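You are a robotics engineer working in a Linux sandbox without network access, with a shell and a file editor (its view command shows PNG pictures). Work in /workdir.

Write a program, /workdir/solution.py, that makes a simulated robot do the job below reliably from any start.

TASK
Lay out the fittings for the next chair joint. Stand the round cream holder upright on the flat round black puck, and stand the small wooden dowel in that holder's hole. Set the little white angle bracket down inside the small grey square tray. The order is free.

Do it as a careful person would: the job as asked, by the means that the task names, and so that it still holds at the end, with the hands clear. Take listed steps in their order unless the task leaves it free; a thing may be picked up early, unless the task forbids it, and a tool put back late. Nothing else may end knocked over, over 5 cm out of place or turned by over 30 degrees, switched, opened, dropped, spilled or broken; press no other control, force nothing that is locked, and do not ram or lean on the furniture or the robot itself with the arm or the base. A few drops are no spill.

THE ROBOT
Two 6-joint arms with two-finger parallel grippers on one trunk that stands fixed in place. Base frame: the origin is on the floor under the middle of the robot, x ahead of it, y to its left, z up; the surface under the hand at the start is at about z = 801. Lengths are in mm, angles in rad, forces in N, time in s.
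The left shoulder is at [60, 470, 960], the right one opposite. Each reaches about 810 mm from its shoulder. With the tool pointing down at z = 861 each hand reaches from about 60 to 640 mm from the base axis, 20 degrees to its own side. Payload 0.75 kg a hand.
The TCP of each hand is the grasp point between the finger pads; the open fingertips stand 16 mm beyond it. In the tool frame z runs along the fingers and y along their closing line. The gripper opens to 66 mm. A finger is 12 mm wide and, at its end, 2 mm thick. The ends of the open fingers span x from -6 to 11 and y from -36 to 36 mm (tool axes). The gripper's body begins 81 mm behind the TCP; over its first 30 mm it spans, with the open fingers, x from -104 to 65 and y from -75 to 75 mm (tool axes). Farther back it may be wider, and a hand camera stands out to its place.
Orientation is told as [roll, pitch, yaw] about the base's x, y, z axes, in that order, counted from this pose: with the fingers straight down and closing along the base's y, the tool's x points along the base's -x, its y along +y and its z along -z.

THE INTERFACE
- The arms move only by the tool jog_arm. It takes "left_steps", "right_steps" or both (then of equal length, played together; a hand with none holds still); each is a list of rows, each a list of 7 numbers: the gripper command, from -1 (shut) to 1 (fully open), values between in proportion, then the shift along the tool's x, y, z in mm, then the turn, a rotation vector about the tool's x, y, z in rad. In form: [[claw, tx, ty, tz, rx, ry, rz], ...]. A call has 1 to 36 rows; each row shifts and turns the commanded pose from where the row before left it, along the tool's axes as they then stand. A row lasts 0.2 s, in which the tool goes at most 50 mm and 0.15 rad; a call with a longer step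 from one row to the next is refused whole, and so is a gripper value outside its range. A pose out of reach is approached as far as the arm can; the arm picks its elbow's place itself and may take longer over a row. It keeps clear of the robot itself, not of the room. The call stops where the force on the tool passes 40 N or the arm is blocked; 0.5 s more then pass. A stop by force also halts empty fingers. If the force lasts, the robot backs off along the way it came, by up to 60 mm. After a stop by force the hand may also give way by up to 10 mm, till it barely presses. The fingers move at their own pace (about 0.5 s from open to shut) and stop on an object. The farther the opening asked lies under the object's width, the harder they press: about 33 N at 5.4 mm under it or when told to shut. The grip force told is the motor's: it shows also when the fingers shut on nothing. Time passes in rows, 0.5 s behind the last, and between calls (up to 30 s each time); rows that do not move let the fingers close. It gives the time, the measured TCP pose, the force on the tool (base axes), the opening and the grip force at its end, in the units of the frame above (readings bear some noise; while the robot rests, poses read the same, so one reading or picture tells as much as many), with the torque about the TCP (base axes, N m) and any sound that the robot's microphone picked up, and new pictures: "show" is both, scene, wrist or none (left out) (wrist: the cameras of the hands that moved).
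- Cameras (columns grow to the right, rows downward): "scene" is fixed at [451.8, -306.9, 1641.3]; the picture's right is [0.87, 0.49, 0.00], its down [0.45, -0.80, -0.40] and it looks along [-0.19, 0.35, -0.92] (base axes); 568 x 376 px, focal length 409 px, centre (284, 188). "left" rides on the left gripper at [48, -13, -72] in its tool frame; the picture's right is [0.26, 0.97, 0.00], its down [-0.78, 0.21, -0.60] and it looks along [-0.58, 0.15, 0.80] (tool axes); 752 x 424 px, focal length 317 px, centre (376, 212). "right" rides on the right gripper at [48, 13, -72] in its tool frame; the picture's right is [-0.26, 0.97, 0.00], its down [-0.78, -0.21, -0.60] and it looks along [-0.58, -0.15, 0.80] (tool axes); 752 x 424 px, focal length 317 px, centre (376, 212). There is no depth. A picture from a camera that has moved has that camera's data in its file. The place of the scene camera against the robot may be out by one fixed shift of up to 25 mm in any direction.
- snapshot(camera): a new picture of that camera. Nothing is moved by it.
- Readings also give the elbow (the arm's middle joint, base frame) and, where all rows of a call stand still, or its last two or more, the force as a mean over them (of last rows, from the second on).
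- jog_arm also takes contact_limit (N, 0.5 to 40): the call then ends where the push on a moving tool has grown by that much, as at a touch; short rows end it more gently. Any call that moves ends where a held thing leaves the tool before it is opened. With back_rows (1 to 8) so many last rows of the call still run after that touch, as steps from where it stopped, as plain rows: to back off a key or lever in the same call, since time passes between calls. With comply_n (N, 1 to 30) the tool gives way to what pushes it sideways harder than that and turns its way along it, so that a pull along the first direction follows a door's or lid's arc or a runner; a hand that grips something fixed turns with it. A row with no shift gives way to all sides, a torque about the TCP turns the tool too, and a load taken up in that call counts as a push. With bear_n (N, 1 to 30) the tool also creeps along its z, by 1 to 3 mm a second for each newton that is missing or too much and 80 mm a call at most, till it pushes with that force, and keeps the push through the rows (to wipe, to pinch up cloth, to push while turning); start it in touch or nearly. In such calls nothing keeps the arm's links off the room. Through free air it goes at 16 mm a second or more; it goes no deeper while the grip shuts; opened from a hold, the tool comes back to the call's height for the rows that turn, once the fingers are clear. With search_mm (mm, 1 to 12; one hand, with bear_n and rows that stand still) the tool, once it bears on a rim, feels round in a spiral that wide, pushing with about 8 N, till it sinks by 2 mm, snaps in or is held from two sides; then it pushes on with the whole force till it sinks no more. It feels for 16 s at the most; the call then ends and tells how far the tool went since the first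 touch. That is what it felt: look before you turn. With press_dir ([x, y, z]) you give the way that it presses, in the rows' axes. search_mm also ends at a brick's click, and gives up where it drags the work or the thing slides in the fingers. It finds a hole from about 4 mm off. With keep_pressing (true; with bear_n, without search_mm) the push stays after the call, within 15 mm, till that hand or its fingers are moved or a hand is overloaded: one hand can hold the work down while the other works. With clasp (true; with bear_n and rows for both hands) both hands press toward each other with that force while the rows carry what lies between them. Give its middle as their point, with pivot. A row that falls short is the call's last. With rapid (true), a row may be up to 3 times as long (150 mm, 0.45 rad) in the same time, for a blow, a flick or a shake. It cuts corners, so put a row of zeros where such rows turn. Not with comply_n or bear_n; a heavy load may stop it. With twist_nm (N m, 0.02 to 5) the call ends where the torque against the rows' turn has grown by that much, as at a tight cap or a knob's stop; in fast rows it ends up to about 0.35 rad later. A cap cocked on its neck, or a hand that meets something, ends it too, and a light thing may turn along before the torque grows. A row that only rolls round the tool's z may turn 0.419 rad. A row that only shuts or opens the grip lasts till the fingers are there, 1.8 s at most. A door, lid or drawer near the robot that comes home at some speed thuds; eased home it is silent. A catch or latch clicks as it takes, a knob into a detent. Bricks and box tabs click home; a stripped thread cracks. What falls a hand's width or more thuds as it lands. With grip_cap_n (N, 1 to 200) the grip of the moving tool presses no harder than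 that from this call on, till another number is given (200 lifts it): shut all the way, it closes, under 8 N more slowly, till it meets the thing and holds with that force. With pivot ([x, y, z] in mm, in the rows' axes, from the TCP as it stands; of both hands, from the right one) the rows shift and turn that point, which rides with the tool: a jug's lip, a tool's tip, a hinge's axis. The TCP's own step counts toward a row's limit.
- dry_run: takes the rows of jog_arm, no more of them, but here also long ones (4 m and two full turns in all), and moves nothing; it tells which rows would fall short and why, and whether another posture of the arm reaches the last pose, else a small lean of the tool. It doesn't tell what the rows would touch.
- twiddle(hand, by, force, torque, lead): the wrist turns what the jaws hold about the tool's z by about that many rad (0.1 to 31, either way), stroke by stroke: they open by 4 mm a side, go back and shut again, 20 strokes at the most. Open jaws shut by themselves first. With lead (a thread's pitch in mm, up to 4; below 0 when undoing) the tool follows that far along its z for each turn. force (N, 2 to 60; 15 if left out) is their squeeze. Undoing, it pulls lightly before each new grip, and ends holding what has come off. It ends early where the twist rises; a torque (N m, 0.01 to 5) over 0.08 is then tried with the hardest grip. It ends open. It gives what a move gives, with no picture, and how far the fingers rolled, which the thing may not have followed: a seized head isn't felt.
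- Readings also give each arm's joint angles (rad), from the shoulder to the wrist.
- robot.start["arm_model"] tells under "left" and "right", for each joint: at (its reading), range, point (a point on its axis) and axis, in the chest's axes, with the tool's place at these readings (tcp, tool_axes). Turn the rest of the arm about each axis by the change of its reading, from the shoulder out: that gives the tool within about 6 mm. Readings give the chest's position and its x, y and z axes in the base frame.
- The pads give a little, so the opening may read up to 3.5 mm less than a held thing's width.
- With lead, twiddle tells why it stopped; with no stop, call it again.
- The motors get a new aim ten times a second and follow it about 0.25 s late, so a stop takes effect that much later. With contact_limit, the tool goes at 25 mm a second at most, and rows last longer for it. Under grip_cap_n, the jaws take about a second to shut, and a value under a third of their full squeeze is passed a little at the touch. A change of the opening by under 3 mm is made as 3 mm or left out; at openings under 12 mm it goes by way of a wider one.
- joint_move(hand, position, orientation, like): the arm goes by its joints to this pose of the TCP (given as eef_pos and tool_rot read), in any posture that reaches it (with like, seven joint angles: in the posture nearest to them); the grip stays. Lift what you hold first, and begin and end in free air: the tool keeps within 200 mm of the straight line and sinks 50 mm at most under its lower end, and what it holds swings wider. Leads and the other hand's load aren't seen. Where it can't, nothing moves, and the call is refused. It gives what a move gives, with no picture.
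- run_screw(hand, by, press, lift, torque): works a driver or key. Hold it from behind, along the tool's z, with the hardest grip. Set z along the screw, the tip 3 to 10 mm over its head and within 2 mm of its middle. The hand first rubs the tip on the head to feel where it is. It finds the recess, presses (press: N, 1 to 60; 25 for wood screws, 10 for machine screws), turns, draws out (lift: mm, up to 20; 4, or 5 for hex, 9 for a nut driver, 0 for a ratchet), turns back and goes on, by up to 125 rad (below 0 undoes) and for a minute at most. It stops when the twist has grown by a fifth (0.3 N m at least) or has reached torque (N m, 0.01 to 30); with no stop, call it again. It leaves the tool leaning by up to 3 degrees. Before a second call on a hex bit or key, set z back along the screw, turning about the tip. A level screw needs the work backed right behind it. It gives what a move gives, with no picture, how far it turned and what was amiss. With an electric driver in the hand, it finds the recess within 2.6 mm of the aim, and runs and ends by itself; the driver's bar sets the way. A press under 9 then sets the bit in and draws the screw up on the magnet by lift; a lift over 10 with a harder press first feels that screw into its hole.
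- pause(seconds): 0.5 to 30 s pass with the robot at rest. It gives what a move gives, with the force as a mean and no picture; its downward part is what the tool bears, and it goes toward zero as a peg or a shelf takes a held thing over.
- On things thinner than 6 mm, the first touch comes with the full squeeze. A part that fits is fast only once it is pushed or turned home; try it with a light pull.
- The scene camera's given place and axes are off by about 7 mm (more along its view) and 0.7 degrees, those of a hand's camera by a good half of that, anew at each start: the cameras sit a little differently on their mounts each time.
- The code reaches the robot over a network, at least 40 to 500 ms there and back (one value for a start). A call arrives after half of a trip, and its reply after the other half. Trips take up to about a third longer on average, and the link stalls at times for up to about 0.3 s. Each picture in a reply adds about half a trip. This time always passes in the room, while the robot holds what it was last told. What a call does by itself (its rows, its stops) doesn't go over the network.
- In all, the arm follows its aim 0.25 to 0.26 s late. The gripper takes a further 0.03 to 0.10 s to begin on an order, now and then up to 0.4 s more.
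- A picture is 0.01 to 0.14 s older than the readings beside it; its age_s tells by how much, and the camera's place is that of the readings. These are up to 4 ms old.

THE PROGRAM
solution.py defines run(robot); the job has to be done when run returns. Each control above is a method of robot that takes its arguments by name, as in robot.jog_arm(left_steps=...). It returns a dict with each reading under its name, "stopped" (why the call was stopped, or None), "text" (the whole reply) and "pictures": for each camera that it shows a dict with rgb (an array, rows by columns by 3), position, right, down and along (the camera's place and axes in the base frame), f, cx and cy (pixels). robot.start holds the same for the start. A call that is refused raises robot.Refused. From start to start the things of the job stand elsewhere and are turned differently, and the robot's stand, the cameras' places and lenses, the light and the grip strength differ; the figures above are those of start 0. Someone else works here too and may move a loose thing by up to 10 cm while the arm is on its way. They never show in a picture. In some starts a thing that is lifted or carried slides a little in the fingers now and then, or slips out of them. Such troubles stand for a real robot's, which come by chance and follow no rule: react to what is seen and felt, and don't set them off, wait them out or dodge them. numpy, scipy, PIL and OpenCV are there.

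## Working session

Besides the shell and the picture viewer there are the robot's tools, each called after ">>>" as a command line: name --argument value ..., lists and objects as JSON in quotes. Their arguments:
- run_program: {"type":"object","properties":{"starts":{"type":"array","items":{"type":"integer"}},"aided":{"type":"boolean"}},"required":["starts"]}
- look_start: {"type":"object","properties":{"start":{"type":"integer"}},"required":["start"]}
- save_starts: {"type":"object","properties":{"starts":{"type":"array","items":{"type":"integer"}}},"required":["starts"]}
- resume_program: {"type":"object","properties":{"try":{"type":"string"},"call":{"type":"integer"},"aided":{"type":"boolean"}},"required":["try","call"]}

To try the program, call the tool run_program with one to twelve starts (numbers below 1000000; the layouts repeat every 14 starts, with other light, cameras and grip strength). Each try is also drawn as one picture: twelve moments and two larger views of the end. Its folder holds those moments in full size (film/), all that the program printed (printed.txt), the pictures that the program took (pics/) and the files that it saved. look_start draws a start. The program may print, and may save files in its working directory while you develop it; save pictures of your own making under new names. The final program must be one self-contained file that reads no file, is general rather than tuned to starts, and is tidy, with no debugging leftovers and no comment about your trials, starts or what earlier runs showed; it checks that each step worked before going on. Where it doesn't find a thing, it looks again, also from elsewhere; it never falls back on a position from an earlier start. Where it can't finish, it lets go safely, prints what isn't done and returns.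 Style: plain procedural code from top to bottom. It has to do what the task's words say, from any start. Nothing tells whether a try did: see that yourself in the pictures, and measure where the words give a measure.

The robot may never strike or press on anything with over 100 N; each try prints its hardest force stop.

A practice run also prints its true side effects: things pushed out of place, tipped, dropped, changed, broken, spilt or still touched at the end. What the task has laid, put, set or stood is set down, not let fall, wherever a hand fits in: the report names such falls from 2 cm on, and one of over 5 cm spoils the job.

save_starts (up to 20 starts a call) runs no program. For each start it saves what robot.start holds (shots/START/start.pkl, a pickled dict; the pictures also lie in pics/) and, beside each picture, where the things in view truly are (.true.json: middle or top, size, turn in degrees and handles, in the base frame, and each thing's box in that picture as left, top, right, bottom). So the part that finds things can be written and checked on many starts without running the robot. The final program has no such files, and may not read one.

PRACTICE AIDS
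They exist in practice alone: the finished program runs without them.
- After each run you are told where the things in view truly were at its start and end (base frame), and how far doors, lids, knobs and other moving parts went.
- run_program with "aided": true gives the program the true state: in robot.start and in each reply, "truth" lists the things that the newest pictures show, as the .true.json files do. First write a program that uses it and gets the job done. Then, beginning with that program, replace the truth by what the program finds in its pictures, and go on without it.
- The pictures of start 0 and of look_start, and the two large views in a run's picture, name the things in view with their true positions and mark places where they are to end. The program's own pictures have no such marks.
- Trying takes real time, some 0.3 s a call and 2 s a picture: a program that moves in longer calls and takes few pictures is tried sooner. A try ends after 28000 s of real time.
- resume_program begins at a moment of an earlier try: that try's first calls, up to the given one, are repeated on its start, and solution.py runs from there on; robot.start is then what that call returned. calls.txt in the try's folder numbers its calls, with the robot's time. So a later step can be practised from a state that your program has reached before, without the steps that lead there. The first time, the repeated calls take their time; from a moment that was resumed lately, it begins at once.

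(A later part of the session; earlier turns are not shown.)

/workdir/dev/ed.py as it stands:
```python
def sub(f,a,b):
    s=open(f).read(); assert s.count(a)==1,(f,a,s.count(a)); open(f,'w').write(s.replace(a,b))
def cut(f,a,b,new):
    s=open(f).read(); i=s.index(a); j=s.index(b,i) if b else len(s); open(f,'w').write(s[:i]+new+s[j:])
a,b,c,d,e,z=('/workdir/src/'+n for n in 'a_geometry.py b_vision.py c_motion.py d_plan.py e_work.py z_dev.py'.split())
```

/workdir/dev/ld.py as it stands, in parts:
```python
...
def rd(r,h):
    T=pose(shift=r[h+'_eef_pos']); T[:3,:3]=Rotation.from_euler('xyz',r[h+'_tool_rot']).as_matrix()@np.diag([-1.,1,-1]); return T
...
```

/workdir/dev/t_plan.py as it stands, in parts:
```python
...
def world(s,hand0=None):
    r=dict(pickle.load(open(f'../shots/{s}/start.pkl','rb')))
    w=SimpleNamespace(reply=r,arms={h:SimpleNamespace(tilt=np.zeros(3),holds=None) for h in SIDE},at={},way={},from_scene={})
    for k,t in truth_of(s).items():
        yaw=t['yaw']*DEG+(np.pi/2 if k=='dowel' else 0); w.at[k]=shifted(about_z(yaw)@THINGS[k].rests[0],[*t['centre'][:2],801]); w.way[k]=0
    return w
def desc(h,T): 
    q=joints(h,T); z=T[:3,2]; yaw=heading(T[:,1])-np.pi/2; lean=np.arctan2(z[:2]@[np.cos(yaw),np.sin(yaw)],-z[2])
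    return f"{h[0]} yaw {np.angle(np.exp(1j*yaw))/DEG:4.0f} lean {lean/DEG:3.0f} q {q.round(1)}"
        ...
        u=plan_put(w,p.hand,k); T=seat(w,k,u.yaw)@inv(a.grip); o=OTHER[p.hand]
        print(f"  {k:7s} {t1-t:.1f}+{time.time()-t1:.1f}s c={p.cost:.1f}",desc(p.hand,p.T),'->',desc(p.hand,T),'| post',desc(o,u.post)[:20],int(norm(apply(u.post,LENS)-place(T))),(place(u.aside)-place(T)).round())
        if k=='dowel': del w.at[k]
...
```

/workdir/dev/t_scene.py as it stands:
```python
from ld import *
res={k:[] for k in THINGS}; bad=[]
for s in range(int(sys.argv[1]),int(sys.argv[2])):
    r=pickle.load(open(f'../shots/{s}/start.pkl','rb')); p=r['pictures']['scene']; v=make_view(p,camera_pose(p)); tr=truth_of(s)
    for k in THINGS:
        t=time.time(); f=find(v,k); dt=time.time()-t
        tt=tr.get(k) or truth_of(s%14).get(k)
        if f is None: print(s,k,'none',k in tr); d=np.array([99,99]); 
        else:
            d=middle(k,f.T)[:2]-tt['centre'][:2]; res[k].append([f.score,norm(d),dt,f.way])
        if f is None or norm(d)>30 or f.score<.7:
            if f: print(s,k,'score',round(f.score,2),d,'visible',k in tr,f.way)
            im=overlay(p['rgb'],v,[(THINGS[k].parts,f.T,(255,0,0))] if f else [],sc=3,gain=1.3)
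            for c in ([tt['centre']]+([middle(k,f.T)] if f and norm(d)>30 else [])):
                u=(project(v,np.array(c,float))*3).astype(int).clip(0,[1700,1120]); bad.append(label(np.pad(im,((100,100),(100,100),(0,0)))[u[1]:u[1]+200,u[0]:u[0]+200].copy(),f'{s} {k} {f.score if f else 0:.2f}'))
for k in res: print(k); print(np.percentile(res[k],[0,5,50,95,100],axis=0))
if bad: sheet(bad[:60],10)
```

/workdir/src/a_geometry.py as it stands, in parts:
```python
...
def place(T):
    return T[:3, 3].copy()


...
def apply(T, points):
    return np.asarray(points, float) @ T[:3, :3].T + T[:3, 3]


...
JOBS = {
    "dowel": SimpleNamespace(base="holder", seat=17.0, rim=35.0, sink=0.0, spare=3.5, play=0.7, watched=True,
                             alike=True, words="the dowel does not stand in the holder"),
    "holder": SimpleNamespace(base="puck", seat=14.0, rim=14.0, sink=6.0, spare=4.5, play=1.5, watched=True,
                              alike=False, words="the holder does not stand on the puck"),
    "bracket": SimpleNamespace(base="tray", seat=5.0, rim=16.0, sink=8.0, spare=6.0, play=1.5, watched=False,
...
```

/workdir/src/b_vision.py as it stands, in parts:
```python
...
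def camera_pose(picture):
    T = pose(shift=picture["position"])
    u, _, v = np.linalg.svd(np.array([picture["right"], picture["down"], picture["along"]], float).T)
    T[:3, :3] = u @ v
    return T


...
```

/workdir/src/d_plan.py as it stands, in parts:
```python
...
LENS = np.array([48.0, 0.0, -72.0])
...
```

```bash
cd /workdir/dev; python3 - <<'E'
from ed import *
f='t_plan.py'
sub(f,"SimpleNamespace(tilt=np.zeros(3),holds=None)","SimpleNamespace(tilt=np.zeros(3),holds=None,mount=inv(rd(r,h))@camera_pose(r['pictures'][h]))")
sub(f,"'| post',desc(o,u.post)[:20],int(norm(apply(u.post,LENS)-place(T))),","*(['| post',desc(o,u.post)[:20],int(norm(apply(u.post,LENS)-place(T)))] if JOBS[k].watched else []),")
E
time python3 t_scene.py 0 60; python3 t_plan.py
```

```text
0 holder score 0.97 [ 30.71 -12.09] visible True 0
0 dowel score 0.98 [ 30.31 -14.84] visible True 0
0 tray score 1.0 [29.   -9.52] visible True 0
0 bracket score 0.99 [30.12 -9.34] visible True 0
0 puck score 0.96 [ 28.65 -12.31] visible True 0
1 holder score 0.96 [-33.6    2.58] visible True 0
1 dowel score 0.98 [-32.21   1.61] visible True 0
1 tray score 1.0 [-36.71   2.52] visible True 0
1 bracket score 0.98 [-37.64   3.8 ] visible True 0
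1 puck score 0.82 [-33.64  -0.09] visible True 0
2 bracket score 0.97 [19.08 23.5 ] visible True 0
2 puck score 0.79 [17.91 24.24] visible True 0
7 holder score 0.98 [19.02 26.11] visible True 0
7 dowel score 1.0 [19.97 26.05] visible True 0
7 tray score 1.0 [15.42 27.97] visible True 0
7 bracket score 1.0 [15.83 28.58] visible True 0
7 puck score 0.96 [17.07 24.69] visible True 0
18 holder score 0.98 [28.83 -8.62] visible True 0
18 dowel score 1.0 [ 28.66 -10.15] visible True 0
23 tray none True
26 tray none True
29 holder score 0.98 [-32.02   7.1 ] visible True 0
29 dowel score 0.99 [-31.87   7.59] visible True 0
29 tray score 1.0 [-32.81   5.39] visible True 0
29 bracket score 0.97 [-35.12   4.94] visible True 0
29 puck score 0.91 [-32.16   5.54] visible True 0
31 dowel score 0.99 [ 23.22 -22.19] visible True 0
31 tray none True
34 holder score 0.98 [-23.37 -19.53] visible True 0
34 dowel score 0.99 [-22.08 -20.89] visible True 0
34 tray score 1.0 [-24.8  -19.14] visible True 0
34 bracket score 0.98 [-23.29 -19.45] visible True 0
34 puck score 0.93 [-23.08 -19.83] visible True 0
36 holder none True
41 puck none True
43 holder none True
45 tray none True
46 bracket score 0.95 [27.98 16.75] visible True 0
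52 holder score 0.96 [-37.93  11.95] visible True 0
52 dowel score 0.99 [-37.57  10.96] visible True 0
52 tray score 1.0 [-35.59  10.05] visible True 0
52 bracket none True
52 puck score 0.98 [-36.69  10.92] visible True 0
59 dowel none True
holder
[[ 0.72  2.88  0.03  0.  ]
 [ 0.89  7.92  0.04  0.  ]
 [ 0.97 19.93  0.06  0.  ]
 [ 0.99 32.83  0.14  0.  ]
 [ 0.99 39.77  0.15  0.  ]]
dowel
[[ 0.91  1.7   0.14  0.  ]
 [ 0.96  5.86  0.15  0.  ]
 [ 1.   19.63  0.2   0.  ]
 [ 1.   32.77  0.49  0.  ]
 [ 1.   39.14  0.68  0.  ]]
tray
[[ 0.8   4.29  0.14  0.  ]
 [ 0.99  7.77  0.17  0.  ]
 [ 1.   19.38  0.31  0.  ]
 [ 1.   32.27  0.78  0.  ]
 [ 1.   36.98  1.56  0.  ]]
bracket
[[ 0.84  3.1   0.27  0.  ]
 [ 0.95  7.22  0.45  0.  ]
 [ 0.98 18.22  0.89  0.  ]
 [ 0.99 32.62  2.58  0.  ]
 [ 1.   37.83  3.56  0.  ]]
puck
[[ 0.75  4.4   0.38  0.  ]
 [ 0.79  6.22  0.45  0.  ]
 [ 0.94 19.67  0.56  0.  ]
 [ 0.98 31.33  0.8   0.  ]
 [ 0.99 38.28  1.03  0.  ]]
layout 0
  dowel   0.1+0.1s c=0.4 l yaw -180 lean -30 q [-1.   0.6  1.8  0.8  0.6  1.5] -> l yaw -132 lean  60 q [-0.6  0.9  1.4 -1.1  1.3  2.2] | post r yaw  124 lean  40  246 [-10. 137.  42.]
  holder  0.8+0.1s c=0.3 r yaw  109 lean  30 q [ 1.   1.   1.   0.5  0.9 -1.2] -> r yaw   75 lean  30 q [ 0.6  0.9  1.1  0.5  0.8 -1. ] | post l yaw  -21 lean  40  292 [ 55. -90.  24.]
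  bracket 0.0+0.0s c=0.3 r yaw  -18 lean  10 q [ 0.7  0.5  1.8 -0.2  0.7  1.2] -> r yaw  -15 lean  10 q [ 0.6  0.6  1.5 -0.2  0.9  1. ] [-51. -65.  39.]
layout 1
  dowel   0.1+0.1s c=0.4 l yaw -180 lean -30 q [-1.   0.6  1.8  0.8  0.6  1.5] -> l yaw  -96 lean  60 q [-0.5  0.8  1.6 -1.5  0.9  2.3] | post r yaw   13 lean  40  247 [-87. 104.  42.]
  holder  0.7+0.1s c=0.4 l yaw -109 lean  40 q [-0.6  0.8  1.4 -0.9  0.9  1.8] -> l yaw  -46 lean  40 q [-0.7  1.1  0.7 -0.1  0.6  0.2] | post r yaw   72 lean  48  250 [-13. 140.  24.]
  bracket 0.0+0.0s c=0.2 r yaw    7 lean  10 q [ 1.1  0.4  1.9 -0.2  0.7  1.2] -> r yaw   20 lean  10 q [ 0.9  0.8  1.2 -0.1  1.   0.6] [ -5. -84.  39.]
layout 2
  dowel   0.0+0.1s c=0.3 l yaw -180 lean -30 q [-1.   0.8  1.5  0.7  0.7  1.7] -> l yaw  -96 lean  60 q [-0.8  1.   1.1 -1.4  0.7  1.9] | post r yaw    4 lean  40  246 [-88. 104.  42.]
  holder  0.6+0.1s c=0.2 r yaw  -11 lean  30 q [ 1.   0.8  1.3 -0.6  0.9  1.6] -> r yaw   18 lean  30 q [ 0.8  1.   0.9 -0.3  0.8  0.7] | post l yaw  -77 lean  48  249 [-47. -95.  24.]
  bracket 0.0+0.0s c=0.2 r yaw    3 lean  10 q [ 0.5  0.4  2.  -0.1  0.6  0.6] -> r yaw   65 lean  10 q [ 0.7  0.9  1.1  0.1  1.  -0.5] [-52.  26.  45.]
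layout 3
  dowel   0.0+0.1s c=0.8 l yaw    0 lean -30 q [-0.6  1.1  0.9 -0.3  1.6 -0.6] -> l yaw -132 lean  60 q [-0.6  0.8  1.5 -1.1  1.3  2.3] | post r yaw  111 lean  40  248 [-10. 136.  42.]
  holder  0.7+0.1s c=0.6 r yaw  111 lean  40 q [ 1.   1.   1.   0.8  0.8 -1.4] -> r yaw   44 lean  40 q [ 0.6  1.2  0.6  0.1  0.7 -0.2] | post l yaw  -72 lean  48  250 [ -19. -139.   24.]
  bracket 0.0+0.0s c=0.2 r yaw  175 lean  10 q [ 1.   0.4  1.9  0.2  0.9 -2.2] -> r yaw  112 lean  10 q [ 0.8  1.   0.9  0.2  1.2 -1.2] [-73. -27.  45.]
layout 4
  dowel   0.0+0.1s c=0.6 l yaw -180 lean -30 q [-0.9  0.7  1.7  0.8  0.6  1.6] -> l yaw  -96 lean  60 q [-0.6  0.8  1.7 -1.5  0.9  2.3] | post r yaw   14 lean  40  247 [-88. 104.  42.]
  holder  0.7+0.1s c=0.4 l yaw -110 lean  40 q [-0.6  0.8  1.4 -0.9  0.9  1.8] -> l yaw  -48 lean  40 q [-0.7  1.2  0.6 -0.2  0.6  0.2] | post r yaw   72 lean  40  245 [ -8. 140.  24.]
  bracket 0.0+0.0s c=0.5 r yaw  -56 lean  20 q [ 0.7  1.   1.  -0.4  1.2  1.8] -> r yaw   28 lean  20 q [ 0.9  1.   1.  -0.2  0.9  0.5] [ -2. -89.  35.]
layout 5
  dowel   0.1+0.1s c=0.4 l yaw -180 lean -30 q [-1.   0.6  1.8  0.8  0.6  1.5] -> l yaw  -96 lean  60 q [-0.6  0.7  1.7 -1.6  0.9  2.3] | post r yaw   15 lean  40  247 [-87. 105.  42.]
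  holder  0.7+0.1s c=0.3 l yaw -114 lean  35 q [-0.7  0.8  1.4 -0.8  0.9  1.7] -> l yaw  -45 lean  35 q [-0.6  1.1  0.8 -0.2  0.7  0.3] | post r yaw   60 lean  40  293 [ -6. 121.  24.]
  bracket 0.0+0.0s c=0.2 r yaw   66 lean  10 q [ 0.8  0.5  1.8  0.1  0.7 -0.4] -> r yaw   67 lean  10 q [ 0.9  0.9  1.2  0.1  1.  -0.3] [-52.  25.  46.]
layout 6
  dowel   0.0+0.1s c=0.4 l yaw -180 lean -30 q [-1.   0.6  1.8  0.8  0.6  1.5] -> l yaw  -96 lean  60 q [-0.7  1.   1.1 -1.4  0.8  1.9] | post r yaw    4 lean  40  246 [-88. 106.  42.]
  holder  0.5+0.1s c=0.3 r yaw    4 lean  30 q [ 1.   0.8  1.3 -0.6  0.8  1.3] -> r yaw   19 lean  30 q [ 0.9  1.   0.9 -0.4  0.8  0.7] | post l yaw  -78 lean  48  249 [-43. -95.  24.]
  bracket 0.0+0.0s c=0.1 r yaw   14 lean  10 q [ 1.   0.7  1.4 -0.2  0.9  0.8] -> r yaw  -24 lean  10 q [ 0.7  0.7  1.4 -0.2  1.   1.2] [-61. -56.  39.]
layout 7
  dowel   0.0+0.1s c=0.4 l yaw -180 lean -30 q [-1.   0.6  1.8  0.8  0.6  1.5] -> l yaw  -84 lean  60 q [-0.4  0.7  1.7 -1.6  0.8  2.3] | post r yaw   27 lean  40  247 [-108.   84.   42.]
  holder  0.6+0.1s c=0.2 l yaw -102 lean  30 q [-0.6  0.8  1.3 -0.6  0.9  1.6] -> l yaw  -64 lean  30 q [-0.7  1.   0.9 -0.3  0.8  0.6] | post r yaw   17 lean  48  248 [37. 99. 24.]
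  bracket 0.0+0.0s c=0.8 r yaw  -18 lean  10 q [ 0.8  0.6  1.7 -0.2  0.8  1.3] -> r yaw  -54 lean  10 q [ 0.8  0.8  1.2 -0.2  1.2  1.8] [-80. -18.  39.]
layout 8
  dowel   0.0+0.1s c=0.4 l yaw -180 lean -30 q [-1.   0.6  1.8  0.8  0.6  1.5] -> l yaw  -96 lean  60 q [-0.6  0.9  1.4 -1.4  0.9  2.1] | post r yaw    8 lean  40  246 [-88. 104.  42.]
  holder  0.7+0.1s c=0.4 r yaw   83 lean  30 q [ 0.8  0.9  1.1  0.4  0.7 -0.9] -> r yaw   27 lean  30 q [ 0.7  1.1  0.7 -0.1  0.8  0.3] | post l yaw  -75 lean  48  249 [ -29. -100.   24.]
  bracket 0.0+0.0s c=0.1 r yaw   46 lean  10 q [ 1.   0.7  1.4 -0.   0.8  0.2] -> r yaw   50 lean  10 q [ 0.6  0.6  1.6  0.1  0.8 -0.4] [ 37. -74.  39.]
layout 9
  dowel   0.0+0.1s c=2.2 l yaw -180 lean -22 q [-0.9  0.8  1.4  0.4  0.8  1.9] -> l yaw -132 lean  68 q [-0.5  1.   1.3 -1.1  1.5  2.3] | post r yaw  108 lean  48  215 [ -5. 141.  42.]
  holder  0.7+0.1s c=0.2 l yaw -126 lean  35 q [-0.6  0.8  1.5 -0.7  1.   2. ] -> l yaw  -28 lean  35 q [-0.8  1.1  0.7  0.3  0.8 -0.5] | post r yaw   74 lean  48  249 [-40. 113.  24.]
  bracket 0.0+0.0s c=0.2 r yaw   51 lean  10 q [ 0.8  0.5  1.8  0.   0.7 -0.1] -> r yaw   94 lean  10 q [ 0.6  0.9  1.   0.2  1.1 -1.1] [-58.  -2.  45.]
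layout 10
  dowel   0.0+0.1s c=0.6 l yaw -180 lean -30 q [-1.1  0.7  1.6  0.7  0.7  1.5] -> l yaw -132 lean  60 q [-0.7  0.9  1.3 -1.1  1.3  2.2] | post r yaw  123 lean  40  246 [ -9. 136.  42.]
  holder  0.8+0.1s c=0.5 l yaw -122 lean  45 q [-0.8  0.8  1.4 -1.   1.   2. ] -> l yaw  -51 lean  45 q [-0.6  1.2  0.6 -0.4  0.6  0.5] | post r yaw   56 lean  40  244 [ -3. 144.  24.]
  bracket 0.0+0.0s c=0.2 r yaw  -18 lean  10 q [ 0.9  0.4  1.9 -0.2  0.8  1.4] -> r yaw   -6 lean  10 q [ 0.6  0.5  1.8 -0.2  0.7  0.8] [11. 76. 46.]
layout 11
  dowel   0.0+0.1s c=0.7 l yaw -180 lean -30 q [-1.1  0.7  1.6  0.7  0.7  1.5] -> l yaw -132 lean  60 q [-0.8  0.9  1.3 -1.2  1.2  2.2] | post r yaw  125 lean  40  246 [-10. 136.  42.]
  holder  0.7+0.1s c=0.2 r yaw  125 lean  30 q [ 0.9  0.8  1.3  0.6  0.9 -1.6] -> r yaw   72 lean  30 q [ 0.6  1.   1.   0.4  0.8 -0.9] | post l yaw  -19 lean  40  243 [ 51. -93.  24.]
  bracket 0.0+0.0s c=0.2 r yaw   88 lean  10 q [ 0.7  0.4  1.9  0.2  0.7 -1. ] -> r yaw   94 lean  10 q [ 0.8  0.8  1.2  0.2  1.  -0.9] [-57.  -2.  46.]
layout 12
  dowel   0.1+0.1s c=0.9 l yaw -180 lean -30 q [-0.8  0.6  1.8  0.9  0.5  1.6] -> l yaw -132 lean  60 q [-0.5  0.9  1.4 -1.1  1.4  2.3] | post r yaw  109 lean  40  249 [-10. 136.  42.]
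  holder  0.7+0.1s c=0.8 r yaw  109 lean  40 q [ 0.9  1.1  0.9  0.8  0.9 -1.4] -> r yaw   34 lean  40 q [ 0.7  1.2  0.6 -0.1  0.6  0.1] | post l yaw  -72 lean  48  250 [ -42. -134.   24.]
  bracket 0.0+0.0s c=0.1 r yaw    0 lean  10 q [ 0.9  0.6  1.7 -0.2  0.8  1. ] -> r yaw   -5 lean  10 q [ 1.   1.   1.  -0.2  1.1  1.1] [-40. -72.  39.]
layout 13
  dowel   0.0+0.1s c=0.5 l yaw -180 lean -30 q [-0.8  0.6  1.8  0.9  0.5  1.6] -> l yaw  -84 lean  60 q [-0.6  1.   1.1 -1.4  0.7  1.8] | post r yaw   16 lean  40  245 [-107.   84.   42.]
  holder  0.3+0.1s c=0.7 l yaw  -64 lean  30 q [-0.8  1.1  0.8 -0.2  0.8  0.4] -> l yaw  -66 lean  30 q [-0.6  0.9  1.  -0.4  0.8  0.8] | post r yaw   19 lean  48  248 [40. 98. 24.]
  bracket 0.0+0.0s c=0.3 r yaw  133 lean  10 q [ 0.8  0.9  1.1  0.2  1.1 -1.6] -> r yaw  154 lean  10 q [ 0.9  1.   0.9  0.2  1.3 -1.8] [-27. -51.  46.]
real	2m25.967s
user	2m53.671s
sys	0m0.196s
```

>>> run_program --starts '[1,2,3,4,5,6]' --aided true

```text
start 1: the program ran to its end; ended at 594 s after 335 calls; force stops 0; side effects: none; picture: runs/014_start1/film.png
truly, at the start (base frame, mm): dowel holder 1 middle [400.0, 77.0, 819.0], turned -159.0 degrees; locating puck middle [584.0, 7.0, 808.0], turned 131.0 degrees; wooden dowel middle [380.0, 150.0, 805.0], turned -90.0 degrees; hole of dowel holder 1 top [400.0, 77.0, 815.0], turned -159.0 degrees; seat bracket middle [235.0, -171.0, 812.0], turned -83.0 degrees; bracket nest top [396.0, -74.0, 806.0], turned 20.0 degrees; bracket tray middle [396.0, -74.0, 809.0], turned 20.0 degrees
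truly, at the end (base frame, mm): dowel holder 1 middle [586.0, 6.0, 833.0], turned -116.0 degrees; locating puck middle [584.0, 7.0, 808.0], turned 131.0 degrees; wooden dowel middle [586.0, 6.0, 849.0], turned 60.0 degrees; hole of dowel holder 1 top [586.0, 6.0, 829.0], turned -116.0 degrees; seat bracket middle [397.0, -74.0, 817.0], turned -160.0 degrees; bracket nest top [396.0, -73.0, 806.0], turned 21.0 degrees; long spacer block middle [520.0, -536.0, 825.0], turned -90.0 degrees; taped riser block middle [552.0, 562.0, 881.0], turned -90.0 degrees
e<put
   #318 t=535 r  1 p [404.2 -61.9 869.1] F [-3.5 -2.6 -8.4] w 66.0  set_opening<release<put
> next_job
   #319 t=539 r 14 p [404.4 -61.6 964. ] F [ -0.9  -1.9 -10. ] w 66.0  move<travel<park
   #320 t=545 r 26 p [ 252.3 -422.2 1087.2] F [10.5  4.4  7.1] w 66.0  travel<park<survey
   #321 t=547 r  2 p [ 254.3 -422.4 1082.3] F [-5.5 -2.4 -6.7] w 66.0  move<travel<park
  find #322 scene holder 0.1s 0.99 way 0 [578.7  10.4 818.5] tilt [-0.  0.  0.] true [586.   6. 833.] err [ -7.3   4.4 -14.5] survey<next_job
  find #322 scene dowel 0.0s NONE survey<next_job
  find #322 scene tray 0.2s 1.00 way 0 [387.6 -69.  809. ] tilt [-0. -0.  0.] true [396. -73. 809.] err [-8.4  4.   0. ] survey<next_job
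  find #322 scene bracket 0.8s 0.88 way 0 [387.2 -69.4 812. ] tilt [-0.  0. -0.] true [397. -74. 817.] err [-9.8  4.6 -5. ] survey<next_job
  find #322 scene puck 0.5s NONE survey<next_job
> inspect holder
   #323 t=556 l 29 p [551.8  89.  969. ] F [-20.2  11.   -2. ] w 66.0  travel<inspect<next_job
   #324 t=559 l 12 p [552.   88.9 884.6] F [ 4.1 -1.2  6.3] w 66.0  move<travel<inspect
  find #325 left holder 0.0s 0.80 way 0 [577.6   5.9 824.3] tilt [ 1.  -1.9 -0. ] true [586.   6. 833.] err [-8.4 -0.1 -8.7] spot<inspect<next_job
> dowel_in_holder
< dowel_in_holder = True
> holder_on_puck
< holder_on_puck = True
> inspect tray
   #326 t=564 l 12 p [550.2  89.6 956.1] F [-1.5  0.1 -9.9] w 66.0  move<travel<park
   #327 t=565 l  3 p [552.7  88.1 963.9] F [ 3.2 -2.5 -6. ] w 66.0  move<travel<park
   #328 t=572 l 29 p [ 252.1  422.5 1087.8] F [11.6 -3.2  4.3] w 66.0  travel<park<inspect
   #329 t=573 l  2 p [ 253.6  422.6 1084.9] F [-7.1  2.7 -9.7] w 66.0  move<travel<park
   #330 t=579 r 23 p [372.5 -91.5 966.2] F [-14.5 -18.1  -6.2] w 66.0  travel<inspect<next_job
   #331 t=581 r  8 p [371.6 -87.6 915.9] F [2.8 3.6 8.1] w 66.0  move<travel<inspect
  find #332 right tray 0.3s 0.99 way 0 [402.8 -70.6 810.6] tilt [-0.6 -2.1 -0. ] true [396. -73. 809.] err [6.8 2.4 1.6] spot<inspect<next_job
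> bracket_in_tray
  find #332 right bracket 1.0s 0.96 way 0 [402.2 -67.8 811.5] tilt [ 0.2 -2.1 -0. ] true [397. -74. 817.] err [ 5.2  6.2 -5.5] bracket_in_tray<next_job
< bracket_in_tray = True
< next_job = None
   #333 t=587 r  8 p [371.  -87.8 961.1] F [-2.2 -2.8 -9.8] w 66.0  move<travel<park
   #334 t=592 r 23 p [ 252.4 -422.5 1085. ] F [11.5  3.   5.9] w 66.0  travel<park
   #335 t=594 r  2 p [ 252.8 -421.9 1082.2] F [ -8.4  -2.9 -10.2] w 66.0  move<travel<park
calls 335 cpu 18

start 2: the program ran to its end; ended at 519 s after 256 calls; force stops 0; side effects: none; picture: runs/014_start2/film.png
truly, at the start (base frame, mm): dowel holder 1 middle [399.0, -82.0, 819.0], turned 19.0 degrees; locating puck middle [528.0, -36.0, 808.0], turned -91.0 degrees; wooden dowel middle [430.0, 100.0, 805.0], turned -90.0 degrees; hole of dowel holder 1 top [399.0, -82.0, 815.0], turned 19.0 degrees; seat bracket middle [381.0, -310.0, 812.0], turned -87.0 degrees; bracket nest top [481.0, -134.0, 806.0], turned -115.0 degrees; bracket tray middle [481.0, -134.0, 809.0], turned -115.0 degrees
truly, at the end (base frame, mm): dowel holder 1 middle [529.0, -37.0, 833.0], turned 37.0 degrees; locating puck middle [528.0, -36.0, 808.0], turned -91.0 degrees; wooden dowel middle [528.0, -37.0, 849.0], turned 33.0 degrees; hole of dowel holder 1 top [529.0, -37.0, 829.0], turned 37.0 degrees; seat bracket middle [482.0, -133.0, 817.0], turned -24.0 degrees; bracket nest top [482.0, -133.0, 806.0], turned -114.0 degrees; long spacer block middle [570.0, -586.0, 825.0], turned -90.0 degrees
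p [ 465.2 -150.1  909.9] F [ 6.4  4.6 -4.6] w 65.5  move<travel<inspect
  find #243 right tray 0.3s 0.98 way 0 [ 481.5 -130.7  811.1] tilt [ 0.7 -0.  -0. ] true [ 482. -133.  809.] err [-0.5  2.3  2.1] spot<inspect<next_job
> bracket_in_tray
  find #243 right bracket 0.8s NONE bracket_in_tray<next_job
< bracket_in_tray = False
< next_job = bracket
> pick bracket
Trying again: no grip brings the bracket to the tray.
> next_job
   #244 t=479 r  9 p [ 464.2 -150.8  962.9] F [-2.  -1.9 -9.4] w 65.5  move<travel<park
   #245 t=485 r 23 p [ 251.2 -420.6 1089.3] F [9.4 2.8 6. ] w 65.5  travel<park<survey
   #246 t=486 r  2 p [ 254.7 -420.8 1085.4] F [-1.6  0.7  4.5] w 65.5  move<travel<park
  find #247 scene holder 0.1s 0.97 way 0 [531.  -35.8 818.5] tilt [ 0. -0. -0.] true [529. -37. 833.] err [  2.    1.2 -14.5] survey<next_job
  find #247 scene dowel 0.2s NONE survey<next_job
  find #247 scene tray 0.5s 1.00 way 0 [ 484.5 -133.7  809. ] tilt [ 0.  0. -0.] true [ 482. -133.  809.] err [ 2.5 -0.7 -0. ] survey<next_job
  find #247 scene bracket 1.3s 0.97 way 0 [ 485.1 -133.6  812. ] tilt [-0. -0. -0.] true [ 482. -133.  817.] err [ 3.1 -0.6 -5. ] survey<next_job
  find #247 scene puck 0.4s NONE survey<next_job
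> inspect holder
   #248 t=496 r 28 p [445.5 -29.3 966.6] F [-3.6 -5.9  1.4] w 65.5  travel<inspect<next_job
   #249 t=499 r 12 p [445.  -30.6 882.3] F [-0.1  2.2  5.2] w 65.5  move<travel<inspect
  find #250 right holder 0.1s 0.86 way 0 [520.7 -34.7 834. ] tilt [ 1.3 -1.2 -0. ] true [529. -37. 833.] err [-8.3  2.3  1. ] spot<inspect<next_job
> dowel_in_holder
< dowel_in_holder = True
> holder_on_puck
< holder_on_puck = True
> inspect tray
   #251 t=505 r 20 p [ 462.7 -148.6  906.1] F [ 2.7  3.7 -6.8] w 65.5  travel<inspect<next_job
   #252 t=507 r  2 p [ 463.2 -147.7  908.3] F [17.  15.3 -0.7] w 65.5  move<travel<inspect
  find #253 right tray 0.3s 0.98 way 0 [ 481.5 -130.7  811.2] tilt [ 0.5 -0.   0. ] true [ 482. -133.  809.] err [-0.5  2.3  2.2] spot<inspect<next_job
> bracket_in_tray
  find #253 right bracket 0.8s 0.88 way 0 [ 484.5 -129.6  813.2] tilt [-0.3  0.3  0. ] true [ 482. -133.  817.] err [ 2.5  3.4 -3.8] bracket_in_tray<next_job
< bracket_in_tray = True
< next_job = None
   #254 t=512 r  9 p [ 463.3 -147.8  964.9] F [ 3.1  3.4 -6.2] w 65.5  move<travel<park
   #255 t=517 r 23 p [ 251.4 -421.3 1088.1] F [10.4  2.3  6.6] w 65.5  travel<park
   #256 t=519 r  2 p [ 252.4 -420.6 1085.1] F [-6.6 -2.1 -8.3] w 65.5  move<travel<park
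calls 256 cpu 25

start 3: the program ran to its end; ended at 726 s after 356 calls; force stops 0; side effects: none; picture: runs/014_start3/film.png
truly, at the start (base frame, mm): dowel holder 1 middle [309.0, 88.0, 819.0], turned 79.0 degrees; locating puck middle [623.0, -37.0, 808.0], turned -105.0 degrees; wooden dowel middle [380.0, 150.0, 805.0], turned -90.0 degrees; hole of dowel holder 1 top [309.0, 88.0, 815.0], turned 79.0 degrees; seat bracket middle [224.0, -194.0, 812.0], turned -95.0 degrees; bracket nest top [407.0, -49.0, 806.0], turned -68.0 degrees; bracket tray middle [407.0, -49.0, 809.0], turned -68.0 degrees
truly, at the end (base frame, mm): dowel holder 1 middle [622.0, -37.0, 833.0], turned 10.0 degrees; locating puck middle [624.0, -38.0, 808.0], turned -105.0 degrees; wooden dowel middle [622.0, -37.0, 849.0], turned 113.0 degrees; hole of dowel holder 1 top [622.0, -37.0, 829.0], turned 10.0 degrees; seat bracket middle [409.0, -48.0, 817.0], turned -159.0 degrees; bracket nest top [408.0, -47.0, 806.0], turned -67.0 degrees; short stop block middle [535.0, 638.0, 980.0], turned -110.0 degrees; long spacer block middle [520.0, -536.0, 825.0], turned -90.0 degrees; taped riser block middle [552.0, 562.0, 881.0], turned -90.0 degrees
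 0.2/11.4 0.7/10.9 1.4/7.6 1.2/7.3 0.2/7.1 0.8/7.1 2.3/7.0 F [7.7, 5.0, 16.3] put
> release right
   #340 t=676 r  1 p [417.4 -44.  837.4] F [-1.1  1.8  1.1] w 1.9  command<release<put
   #341 t=677 r  1 p [416.9 -44.5 837.6] F [-9.2 -8.7 -2.1] w 9.7  set_opening<release<put
   #342 t=680 r  9 p [416.9 -46.2 871.2] F [-2.6 -1.  -8.9] w 9.7  move<release<put
   #343 t=682 r  1 p [417.2 -45.6 872.7] F [-2.8 -2.3 -8.5] w 65.9  set_opening<release<put
> next_job
   #344 t=685 r 13 p [418.2 -45.7 972.3] F [-6.  -6.3 -9. ] w 65.9  move<travel<park
   #345 t=692 r 27 p [ 252.9 -422.3 1089.5] F [10.9  3.7  6.3] w 65.9  travel<park<survey
   #346 t=693 r  2 p [ 254.5 -422.7 1086.3] F [-1.2 -1.3  2.2] w 65.9  move<travel<park
  find #347 scene holder 0.0s 0.97 way 0 [619.6 -26.  818.5] tilt [-0.  0. -0.] true [622. -37. 833.] err [ -2.4  11.  -14.5] survey<next_job
  find #347 scene dowel 0.0s NONE survey<next_job
  find #347 scene tray 0.2s 1.00 way 0 [406.  -39.3 809. ] tilt [ 0. -0.  0.] true [408. -47. 809.] err [-2.   7.7  0. ] survey<next_job
  find #347 scene bracket 0.9s 0.90 way 0 [405.8 -40.  812. ] tilt [ 0. -0.  0.] true [409. -48. 817.] err [-3.2  8.  -5. ] survey<next_job
  find #347 scene puck 0.5s NONE survey<next_job
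> inspect holder
   #348 t=702 r 29 p [ 584.6 -104.2  962.4] F [-22.9 -12.2  -2.1] w 65.9  travel<inspect<next_job
   #349 t=706 r 12 p [ 585.7 -104.1  880.7] F [2.7 1.4 5.5] w 65.9  move<travel<inspect
  find #350 right holder 0.1s 0.84 way 0 [627.4 -43.4 840.2] tilt [3.9 1.2 0. ] true [622. -37. 833.] err [ 5.4 -6.4  7.2] spot<inspect<next_job
> dowel_in_holder
< dowel_in_holder = True
> holder_on_puck
< holder_on_puck = True
> inspect tray
   #351 t=711 r 15 p [393.7 -58.3 906.4] F [10.8 12.5 -3.5] w 65.9  travel<inspect<next_job
   #352 t=713 r  2 p [393.2 -57.2 909.2] F [17.7 21.9  0.9] w 65.9  move<travel<inspect
  find #353 right tray 0.3s 0.98 way 0 [402.8 -48.5 815.2] tilt [1.4 1.1 0. ] true [408. -47. 809.] err [-5.2 -1.5  6.2] spot<inspect<next_job
> bracket_in_tray
  find #353 right bracket 1.4s 0.98 way 0 [407.4 -50.3 817.5] tilt [ 1.6 -1.6 -0. ] true [409. -48. 817.] err [-1.6 -2.3  0.5] bracket_in_tray<next_job
< bracket_in_tray = True
< next_job = None
   #354 t=718 r  9 p [393.6 -57.  965.1] F [-1.6 -2.1 -8.9] w 65.9  move<travel<park
   #355 t=724 r 25 p [ 250.4 -421.1 1087. ] F [10.6  4.3  5.8] w 65.9  travel<park
   #356 t=726 r  2 p [ 252.9 -420.8 1083.4] F [-8.8 -0.3 -8.9] w 65.9  move<travel<park
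calls 356 cpu 27

start 4: the program ran to its end; ended at 389 s after 229 calls; force stops 0; side effects: none; picture: runs/014_start4/film.png
truly, at the start (base frame, mm): dowel holder 1 middle [390.0, 73.0, 819.0], turned 82.0 degrees; locating puck middle [586.0, 1.0, 808.0], turned -32.0 degrees; wooden dowel middle [430.0, 150.0, 805.0], turned -90.0 degrees; hole of dowel holder 1 top [390.0, 73.0, 815.0], turned 82.0 degrees; seat bracket middle [504.0, -198.0, 812.0], turned -146.0 degrees; bracket nest top [439.0, -18.0, 806.0], turned -62.0 degrees; bracket tray middle [439.0, -18.0, 809.0], turned -62.0 degrees
truly, at the end (base frame, mm): dowel holder 1 middle [588.0, -1.0, 833.0], turned 114.0 degrees; locating puck middle [586.0, 1.0, 808.0], turned -32.0 degrees; wooden dowel middle [587.0, -1.0, 849.0], turned 20.0 degrees; hole of dowel holder 1 top [588.0, -1.0, 829.0], turned 114.0 degrees; seat bracket middle [436.0, -20.0, 817.0], turned -60.0 degrees; bracket nest top [439.0, -19.0, 806.0], turned -62.0 degrees; long spacer block middle [570.0, -536.0, 825.0], turned -90.0 degrees
ve<release<put
   #212 t=335 r  1 p [429.6 -10.2 876.1] F [ 4.   5.3 -6.5] w 66.0  set_opening<release<put
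> next_job
   #213 t=338 r 13 p [428.4 -10.  968.3] F [-2.6 -3.9 -8.8] w 66.0  move<travel<park
   #214 t=344 r 29 p [ 253.1 -421.5 1088.3] F [10.   4.4  6.9] w 66.0  travel<park<survey
   #215 t=345 r  2 p [ 255.1 -422.5 1083.8] F [-6.1 -2.6 -8.7] w 66.0  move<travel<park
  find #216 scene holder 0.1s 0.97 way 0 [595.5   2.7 818.5] tilt [ 0.  0. -0.] true [588.  -1. 833.] err [  7.5   3.7 -14.5] survey<next_job
  find #216 scene dowel 0.1s NONE survey<next_job
  find #216 scene tray 0.3s 1.00 way 0 [441.3 -16.4 809. ] tilt [-0. -0. -0.] true [439. -19. 809.] err [ 2.3  2.6 -0. ] survey<next_job
  find #216 scene bracket 0.5s 0.97 way 0 [438.3 -16.9 812. ] tilt [-0. -0. -0.] true [436. -20. 817.] err [ 2.3  3.1 -5. ] survey<next_job
  find #216 scene puck 0.4s NONE survey<next_job
> inspect holder
   #217 t=354 l 30 p [566.   81.3 966.6] F [-18.3  11.9  -0.6] w 65.6  travel<inspect<next_job
   #218 t=357 l 12 p [566.4  79.8 882.4] F [ 3.2 -1.9  3.7] w 65.6  move<travel<inspect
  find #219 left holder 0.1s 0.84 way 0 [590.9   5.6 838.7] tilt [-2.9  1.8 -0. ] true [588.  -1. 833.] err [2.9 6.6 5.7] spot<inspect<next_job
> dowel_in_holder
< dowel_in_holder = True
> holder_on_puck
< holder_on_puck = True
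> inspect tray
   #220 t=361 l 12 p [565.   80.4 956.3] F [-0.2  1.  -9. ] w 65.6  move<travel<park
   #221 t=362 l  3 p [567.   79.  964.7] F [ 2.4 -0.8 -5.6] w 65.6  move<travel<park
   #222 t=368 l 29 p [ 250.4  424.1 1086.5] F [ 8.5 -3.8  3.1] w 65.6  travel<park<inspect
   #223 t=369 l  2 p [ 254.   423.2 1084.1] F [-6.7  3.1 -8.4] w 65.6  move<travel<park
   #224 t=375 r 26 p [412.5 -45.2 969.4] F [-12.  -13.8  -2.6] w 66.0  travel<inspect<next_job
   #225 t=377 r  9 p [414.4 -43.1 909.8] F [2.9 5.2 6.3] w 66.0  move<travel<inspect
  find #226 right tray 0.4s 0.96 way 0 [442.1 -19.8 806. ] tilt [-0.6 -0.4 -0. ] true [439. -19. 809.] err [ 3.1 -0.8 -3. ] spot<inspect<next_job
> bracket_in_tray
  find #226 right bracket 0.9s 0.90 way 0 [441.7 -16.3 807.7] tilt [-3.8 -0.3 -0. ] true [436. -20. 817.] err [ 5.7  3.7 -9.3] bracket_in_tray<next_job
< bracket_in_tray = True
< next_job = None
   #227 t=382 r  9 p [414.5 -42.9 960.4] F [-0.9 -0.2 -8.4] w 66.0  move<travel<park
   #228 t=388 r 26 p [ 253.3 -422.3 1086.6] F [8.2 2.9 5.3] w 66.0  travel<park
   #229 t=389 r  2 p [ 253.6 -422.  1084. ] F [-7.5 -2.7 -9.1] w 66.0  move<travel<park
calls 229 cpu 17

start 5: the program ran to its end; ended at 455 s after 262 calls; force stops 0; side effects: none; picture: runs/014_start5/film.png
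truly, at the start (base frame, mm): dowel holder 1 middle [364.0, 55.0, 819.0], turned 27.0 degrees; locating puck middle [613.0, 81.0, 808.0], turned -166.0 degrees; wooden dowel middle [380.0, 150.0, 805.0], turned -90.0 degrees; hole of dowel holder 1 top [364.0, 55.0, 815.0], turned 27.0 degrees; seat bracket middle [339.0, -168.0, 812.0], turned -24.0 degrees; bracket nest top [400.0, -55.0, 806.0], turned -23.0 degrees; bracket tray middle [400.0, -55.0, 809.0], turned -23.0 degrees
truly, at the end (base frame, mm): dowel holder 1 middle [616.0, 80.0, 833.0], turned 104.0 degrees; locating puck middle [614.0, 80.0, 808.0], turned -166.0 degrees; wooden dowel middle [615.0, 79.0, 849.0], turned 53.0 degrees; hole of dowel holder 1 top [616.0, 80.0, 829.0], turned 104.0 degrees; seat bracket middle [399.0, -57.0, 817.0], turned -23.0 degrees; bracket nest top [400.0, -55.0, 806.0], turned -23.0 degrees; long spacer block middle [520.0, -536.0, 825.0], turned -90.0 degrees
lease<put
> next_job
   #246 t=402 r 14 p [388.7 -46.3 963.8] F [ 1.4  2.8 -8.1] w 66.0  move<travel<park
   #247 t=409 r 27 p [ 253.1 -422.7 1087.9] F [10.3  4.1  5.4] w 66.0  travel<park<survey
   #248 t=410 r  2 p [ 253.9 -422.3 1084.4] F [-6.2 -3.2 -5.7] w 66.0  move<travel<park
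  find #249 scene holder 0.0s 0.98 way 0 [616.5  82.7 818.5] tilt [ 0. -0. -0.] true [616.  80. 833.] err [  0.5   2.7 -14.5] survey<next_job
  find #249 scene dowel 0.1s 0.89 way 0 [ 201.9 -350.7  805. ] tilt [-0. -0.  0.] true [615.  79. 849.] err [-413.1 -429.7  -44. ] survey<next_job
  find #249 scene tray 0.2s 0.99 way 0 [400.9 -49.9 809. ] tilt [ 0. -0.  0.] true [400. -55. 809.] err [ 0.9  5.1 -0. ] survey<next_job
  find #249 scene bracket 1.0s 0.89 way 0 [400.3 -51.4 812. ] tilt [0. 0. 0.] true [399. -57. 817.] err [ 1.3  5.6 -5. ] survey<next_job
  find #249 scene puck 0.6s NONE survey<next_job
> inspect holder
   #250 t=418 l 27 p [580.2 157.5 968. ] F [-15.8   6.9  -0.3] w 66.0  travel<inspect<next_job
   #251 t=421 l 12 p [579.5 157.  883.8] F [ 2.8 -1.9  5.7] w 66.0  move<travel<inspect
  find #252 left holder 0.1s 0.82 way 0 [612.4  81.  833.1] tilt [-2.1  0.9 -0. ] true [616.  80. 833.] err [-3.6  1.   0.1] spot<inspect<next_job
> dowel_in_holder
< dowel_in_holder = True
> holder_on_puck
< holder_on_puck = True
> inspect tray
   #253 t=426 l 12 p [577.2 158.6 957.6] F [ 4.8 -2.9 -6.7] w 66.0  move<travel<park
   #254 t=427 l  3 p [580.3 156.9 963.3] F [ 2.4  0.1 -5.3] w 66.0  move<travel<park
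   #255 t=433 l 27 p [ 252.6  422.4 1088.6] F [ 9.  -2.9  4.4] w 66.0  travel<park<inspect
   #256 t=434 l  2 p [ 253.4  422.1 1085.3] F [-1.9  2.6 -1.4] w 66.0  move<travel<park
   #257 t=440 r 25 p [384.3 -69.2 966.6] F [-13.5 -19.3  -4.7] w 66.0  travel<inspect<next_job
   #258 t=442 r  8 p [385.8 -67.4 911.3] F [1.7 1.7 5.9] w 66.0  move<travel<inspect
  find #259 right tray 0.4s 0.98 way 0 [405.  -53.7 810.2] tilt [-0.6 -2.8 -0. ] true [400. -55. 809.] err [5.  1.3 1.2] spot<inspect<next_job
> bracket_in_tray
  find #259 right bracket 1.3s 0.91 way 0 [401.5 -51.4 808.5] tilt [-2.  -0.3  0. ] true [399. -57. 817.] err [ 2.5  5.6 -8.5] bracket_in_tray<next_job
< bracket_in_tray = True
< next_job = None
   #260 t=448 r  8 p [385.8 -66.4 962.5] F [ 1.9  1.8 -7.3] w 66.0  move<travel<park
   #261 t=454 r 25 p [ 253.4 -422.7 1087.2] F [11.7  3.3  5.2] w 66.0  travel<park
   #262 t=455 r  2 p [ 254.3 -422.3 1084. ] F [-5.4 -2.5 -3.3] w 66.0  move<travel<park
calls 262 cpu 20

start 6: the program ran to its end; ended at 373 s after 233 calls; force stops 0; side effects: none; picture: runs/014_start6/film.png
truly, at the start (base frame, mm): dowel holder 1 middle [415.0, -61.0, 819.0], turned 33.0 degrees; locating puck middle [514.0, -29.0, 808.0], turned 18.0 degrees; wooden dowel middle [380.0, 150.0, 805.0], turned -90.0 degrees; hole of dowel holder 1 top [415.0, -61.0, 815.0], turned 33.0 degrees; seat bracket middle [340.0, -90.0, 812.0], turned -76.0 degrees; bracket nest top [444.0, -199.0, 806.0], turned 156.0 degrees; bracket tray middle [444.0, -199.0, 809.0], turned 156.0 degrees
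truly, at the end (base frame, mm): dowel holder 1 middle [516.0, -28.0, 833.0], turned 28.0 degrees; locating puck middle [514.0, -29.0, 808.0], turned 18.0 degrees; wooden dowel middle [516.0, -28.0, 849.0], turned -27.0 degrees; hole of dowel holder 1 top [516.0, -28.0, 829.0], turned 28.0 degrees; seat bracket middle [444.0, -198.0, 817.0], turned -114.0 degrees; bracket nest top [444.0, -199.0, 806.0], turned 156.0 degrees; long spacer block middle [520.0, -536.0, 825.0], turned -90.0 degrees; bracket tray middle [444.0, -199.0, 809.0], turned 156.0 degrees
8 1.3/5.7 F [0.6, -0.4, 10.5] put
> release right
   #217 t=331 r  1 p [ 452.2 -188.4  833.2] F [-5.5 -3.3  0. ] w 1.9  command<release<put
   #218 t=333 r  1 p [ 452.6 -188.5  833.5] F [-6.3 -6.6 -2. ] w 9.7  set_opening<release<put
   #219 t=335 r  9 p [ 452.3 -187.3  871.3] F [-0.3 -0.1 -8.7] w 9.7  move<release<put
   #220 t=336 r  1 p [ 452.5 -187.   872. ] F [ 2.9  3.7 -7.3] w 65.7  set_opening<release<put
> next_job
   #221 t=339 r 13 p [ 452.1 -186.8  964.9] F [ 0.1  0.2 -9.6] w 65.7  move<travel<park
   #222 t=344 r 22 p [ 253.5 -421.3 1088.7] F [9.2 4.1 4.6] w 65.7  travel<park<survey
   #223 t=345 r  2 p [ 254.3 -421.  1083.4] F [-1.4 -1.8  2. ] w 65.7  move<travel<park
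  find #224 scene holder 0.1s 0.98 way 0 [513.3 -29.2 818.5] tilt [-0.  0. -0.] true [516. -28. 833.] err [ -2.7  -1.2 -14.5] survey<next_job
  find #224 scene dowel 0.1s NONE survey<next_job
  find #224 scene tray 0.2s 1.00 way 0 [ 440.7 -198.4  809. ] tilt [0. 0. 0.] true [ 444. -199.  809.] err [-3.3  0.6 -0. ] survey<next_job
  find #224 scene bracket 1.0s 0.83 way 0 [ 440.9 -198.5  812. ] tilt [ 0.  0. -0.] true [ 444. -198.  817.] err [-3.1 -0.5 -5. ] survey<next_job
  find #224 scene puck 0.5s NONE survey<next_job
> inspect holder
   #225 t=353 r 26 p [ 510.2 -111.5  967. ] F [-13.3  -7.4   0. ] w 65.7  travel<inspect<next_job
   #226 t=356 r 12 p [ 511.9 -112.1  883.3] F [1.9 1.9 4.7] w 65.7  move<travel<inspect
  find #227 right holder 0.1s 0.87 way 0 [503.2 -30.8 822.8] tilt [-0.8 -2.1  0. ] true [516. -28. 833.] err [-12.8  -2.8 -10.2] spot<inspect<next_job
> dowel_in_holder
< dowel_in_holder = True
> holder_on_puck
< holder_on_puck = True
> inspect tray
   #228 t=362 r 20 p [ 414.7 -213.2  908.7] F [15.   9.2 -2.4] w 65.7  travel<inspect<next_job
   #229 t=363 r  2 p [ 416.  -214.   910.8] F [14.4 10.1 -0.5] w 65.7  move<travel<inspect
  find #230 right tray 0.4s 0.99 way 0 [ 447.1 -202.5  809.2] tilt [-1.4 -1.3 -0. ] true [ 444. -199.  809.] err [ 3.1 -3.5  0.2] spot<inspect<next_job
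> bracket_in_tray
  find #230 right bracket 1.3s 0.96 way 0 [ 445.4 -198.9  815.8] tilt [-0.7 -0.7 -0. ] true [ 444. -198.  817.] err [ 1.4 -0.9 -1.2] bracket_in_tray<next_job
< bracket_in_tray = True
< next_job = None
   #231 t=368 r  9 p [ 414.  -214.7  965.6] F [-0.8 -0.9 -9.3] w 65.7  move<travel<park
   #232 t=372 r 19 p [ 253.5 -420.6 1086.4] F [8.6 3.2 3.2] w 65.7  travel<park
   #233 t=373 r  2 p [ 253.7 -420.2 1084.9] F [-7.4 -4.3 -9. ] w 65.7  move<travel<park
calls 233 cpu 19
```

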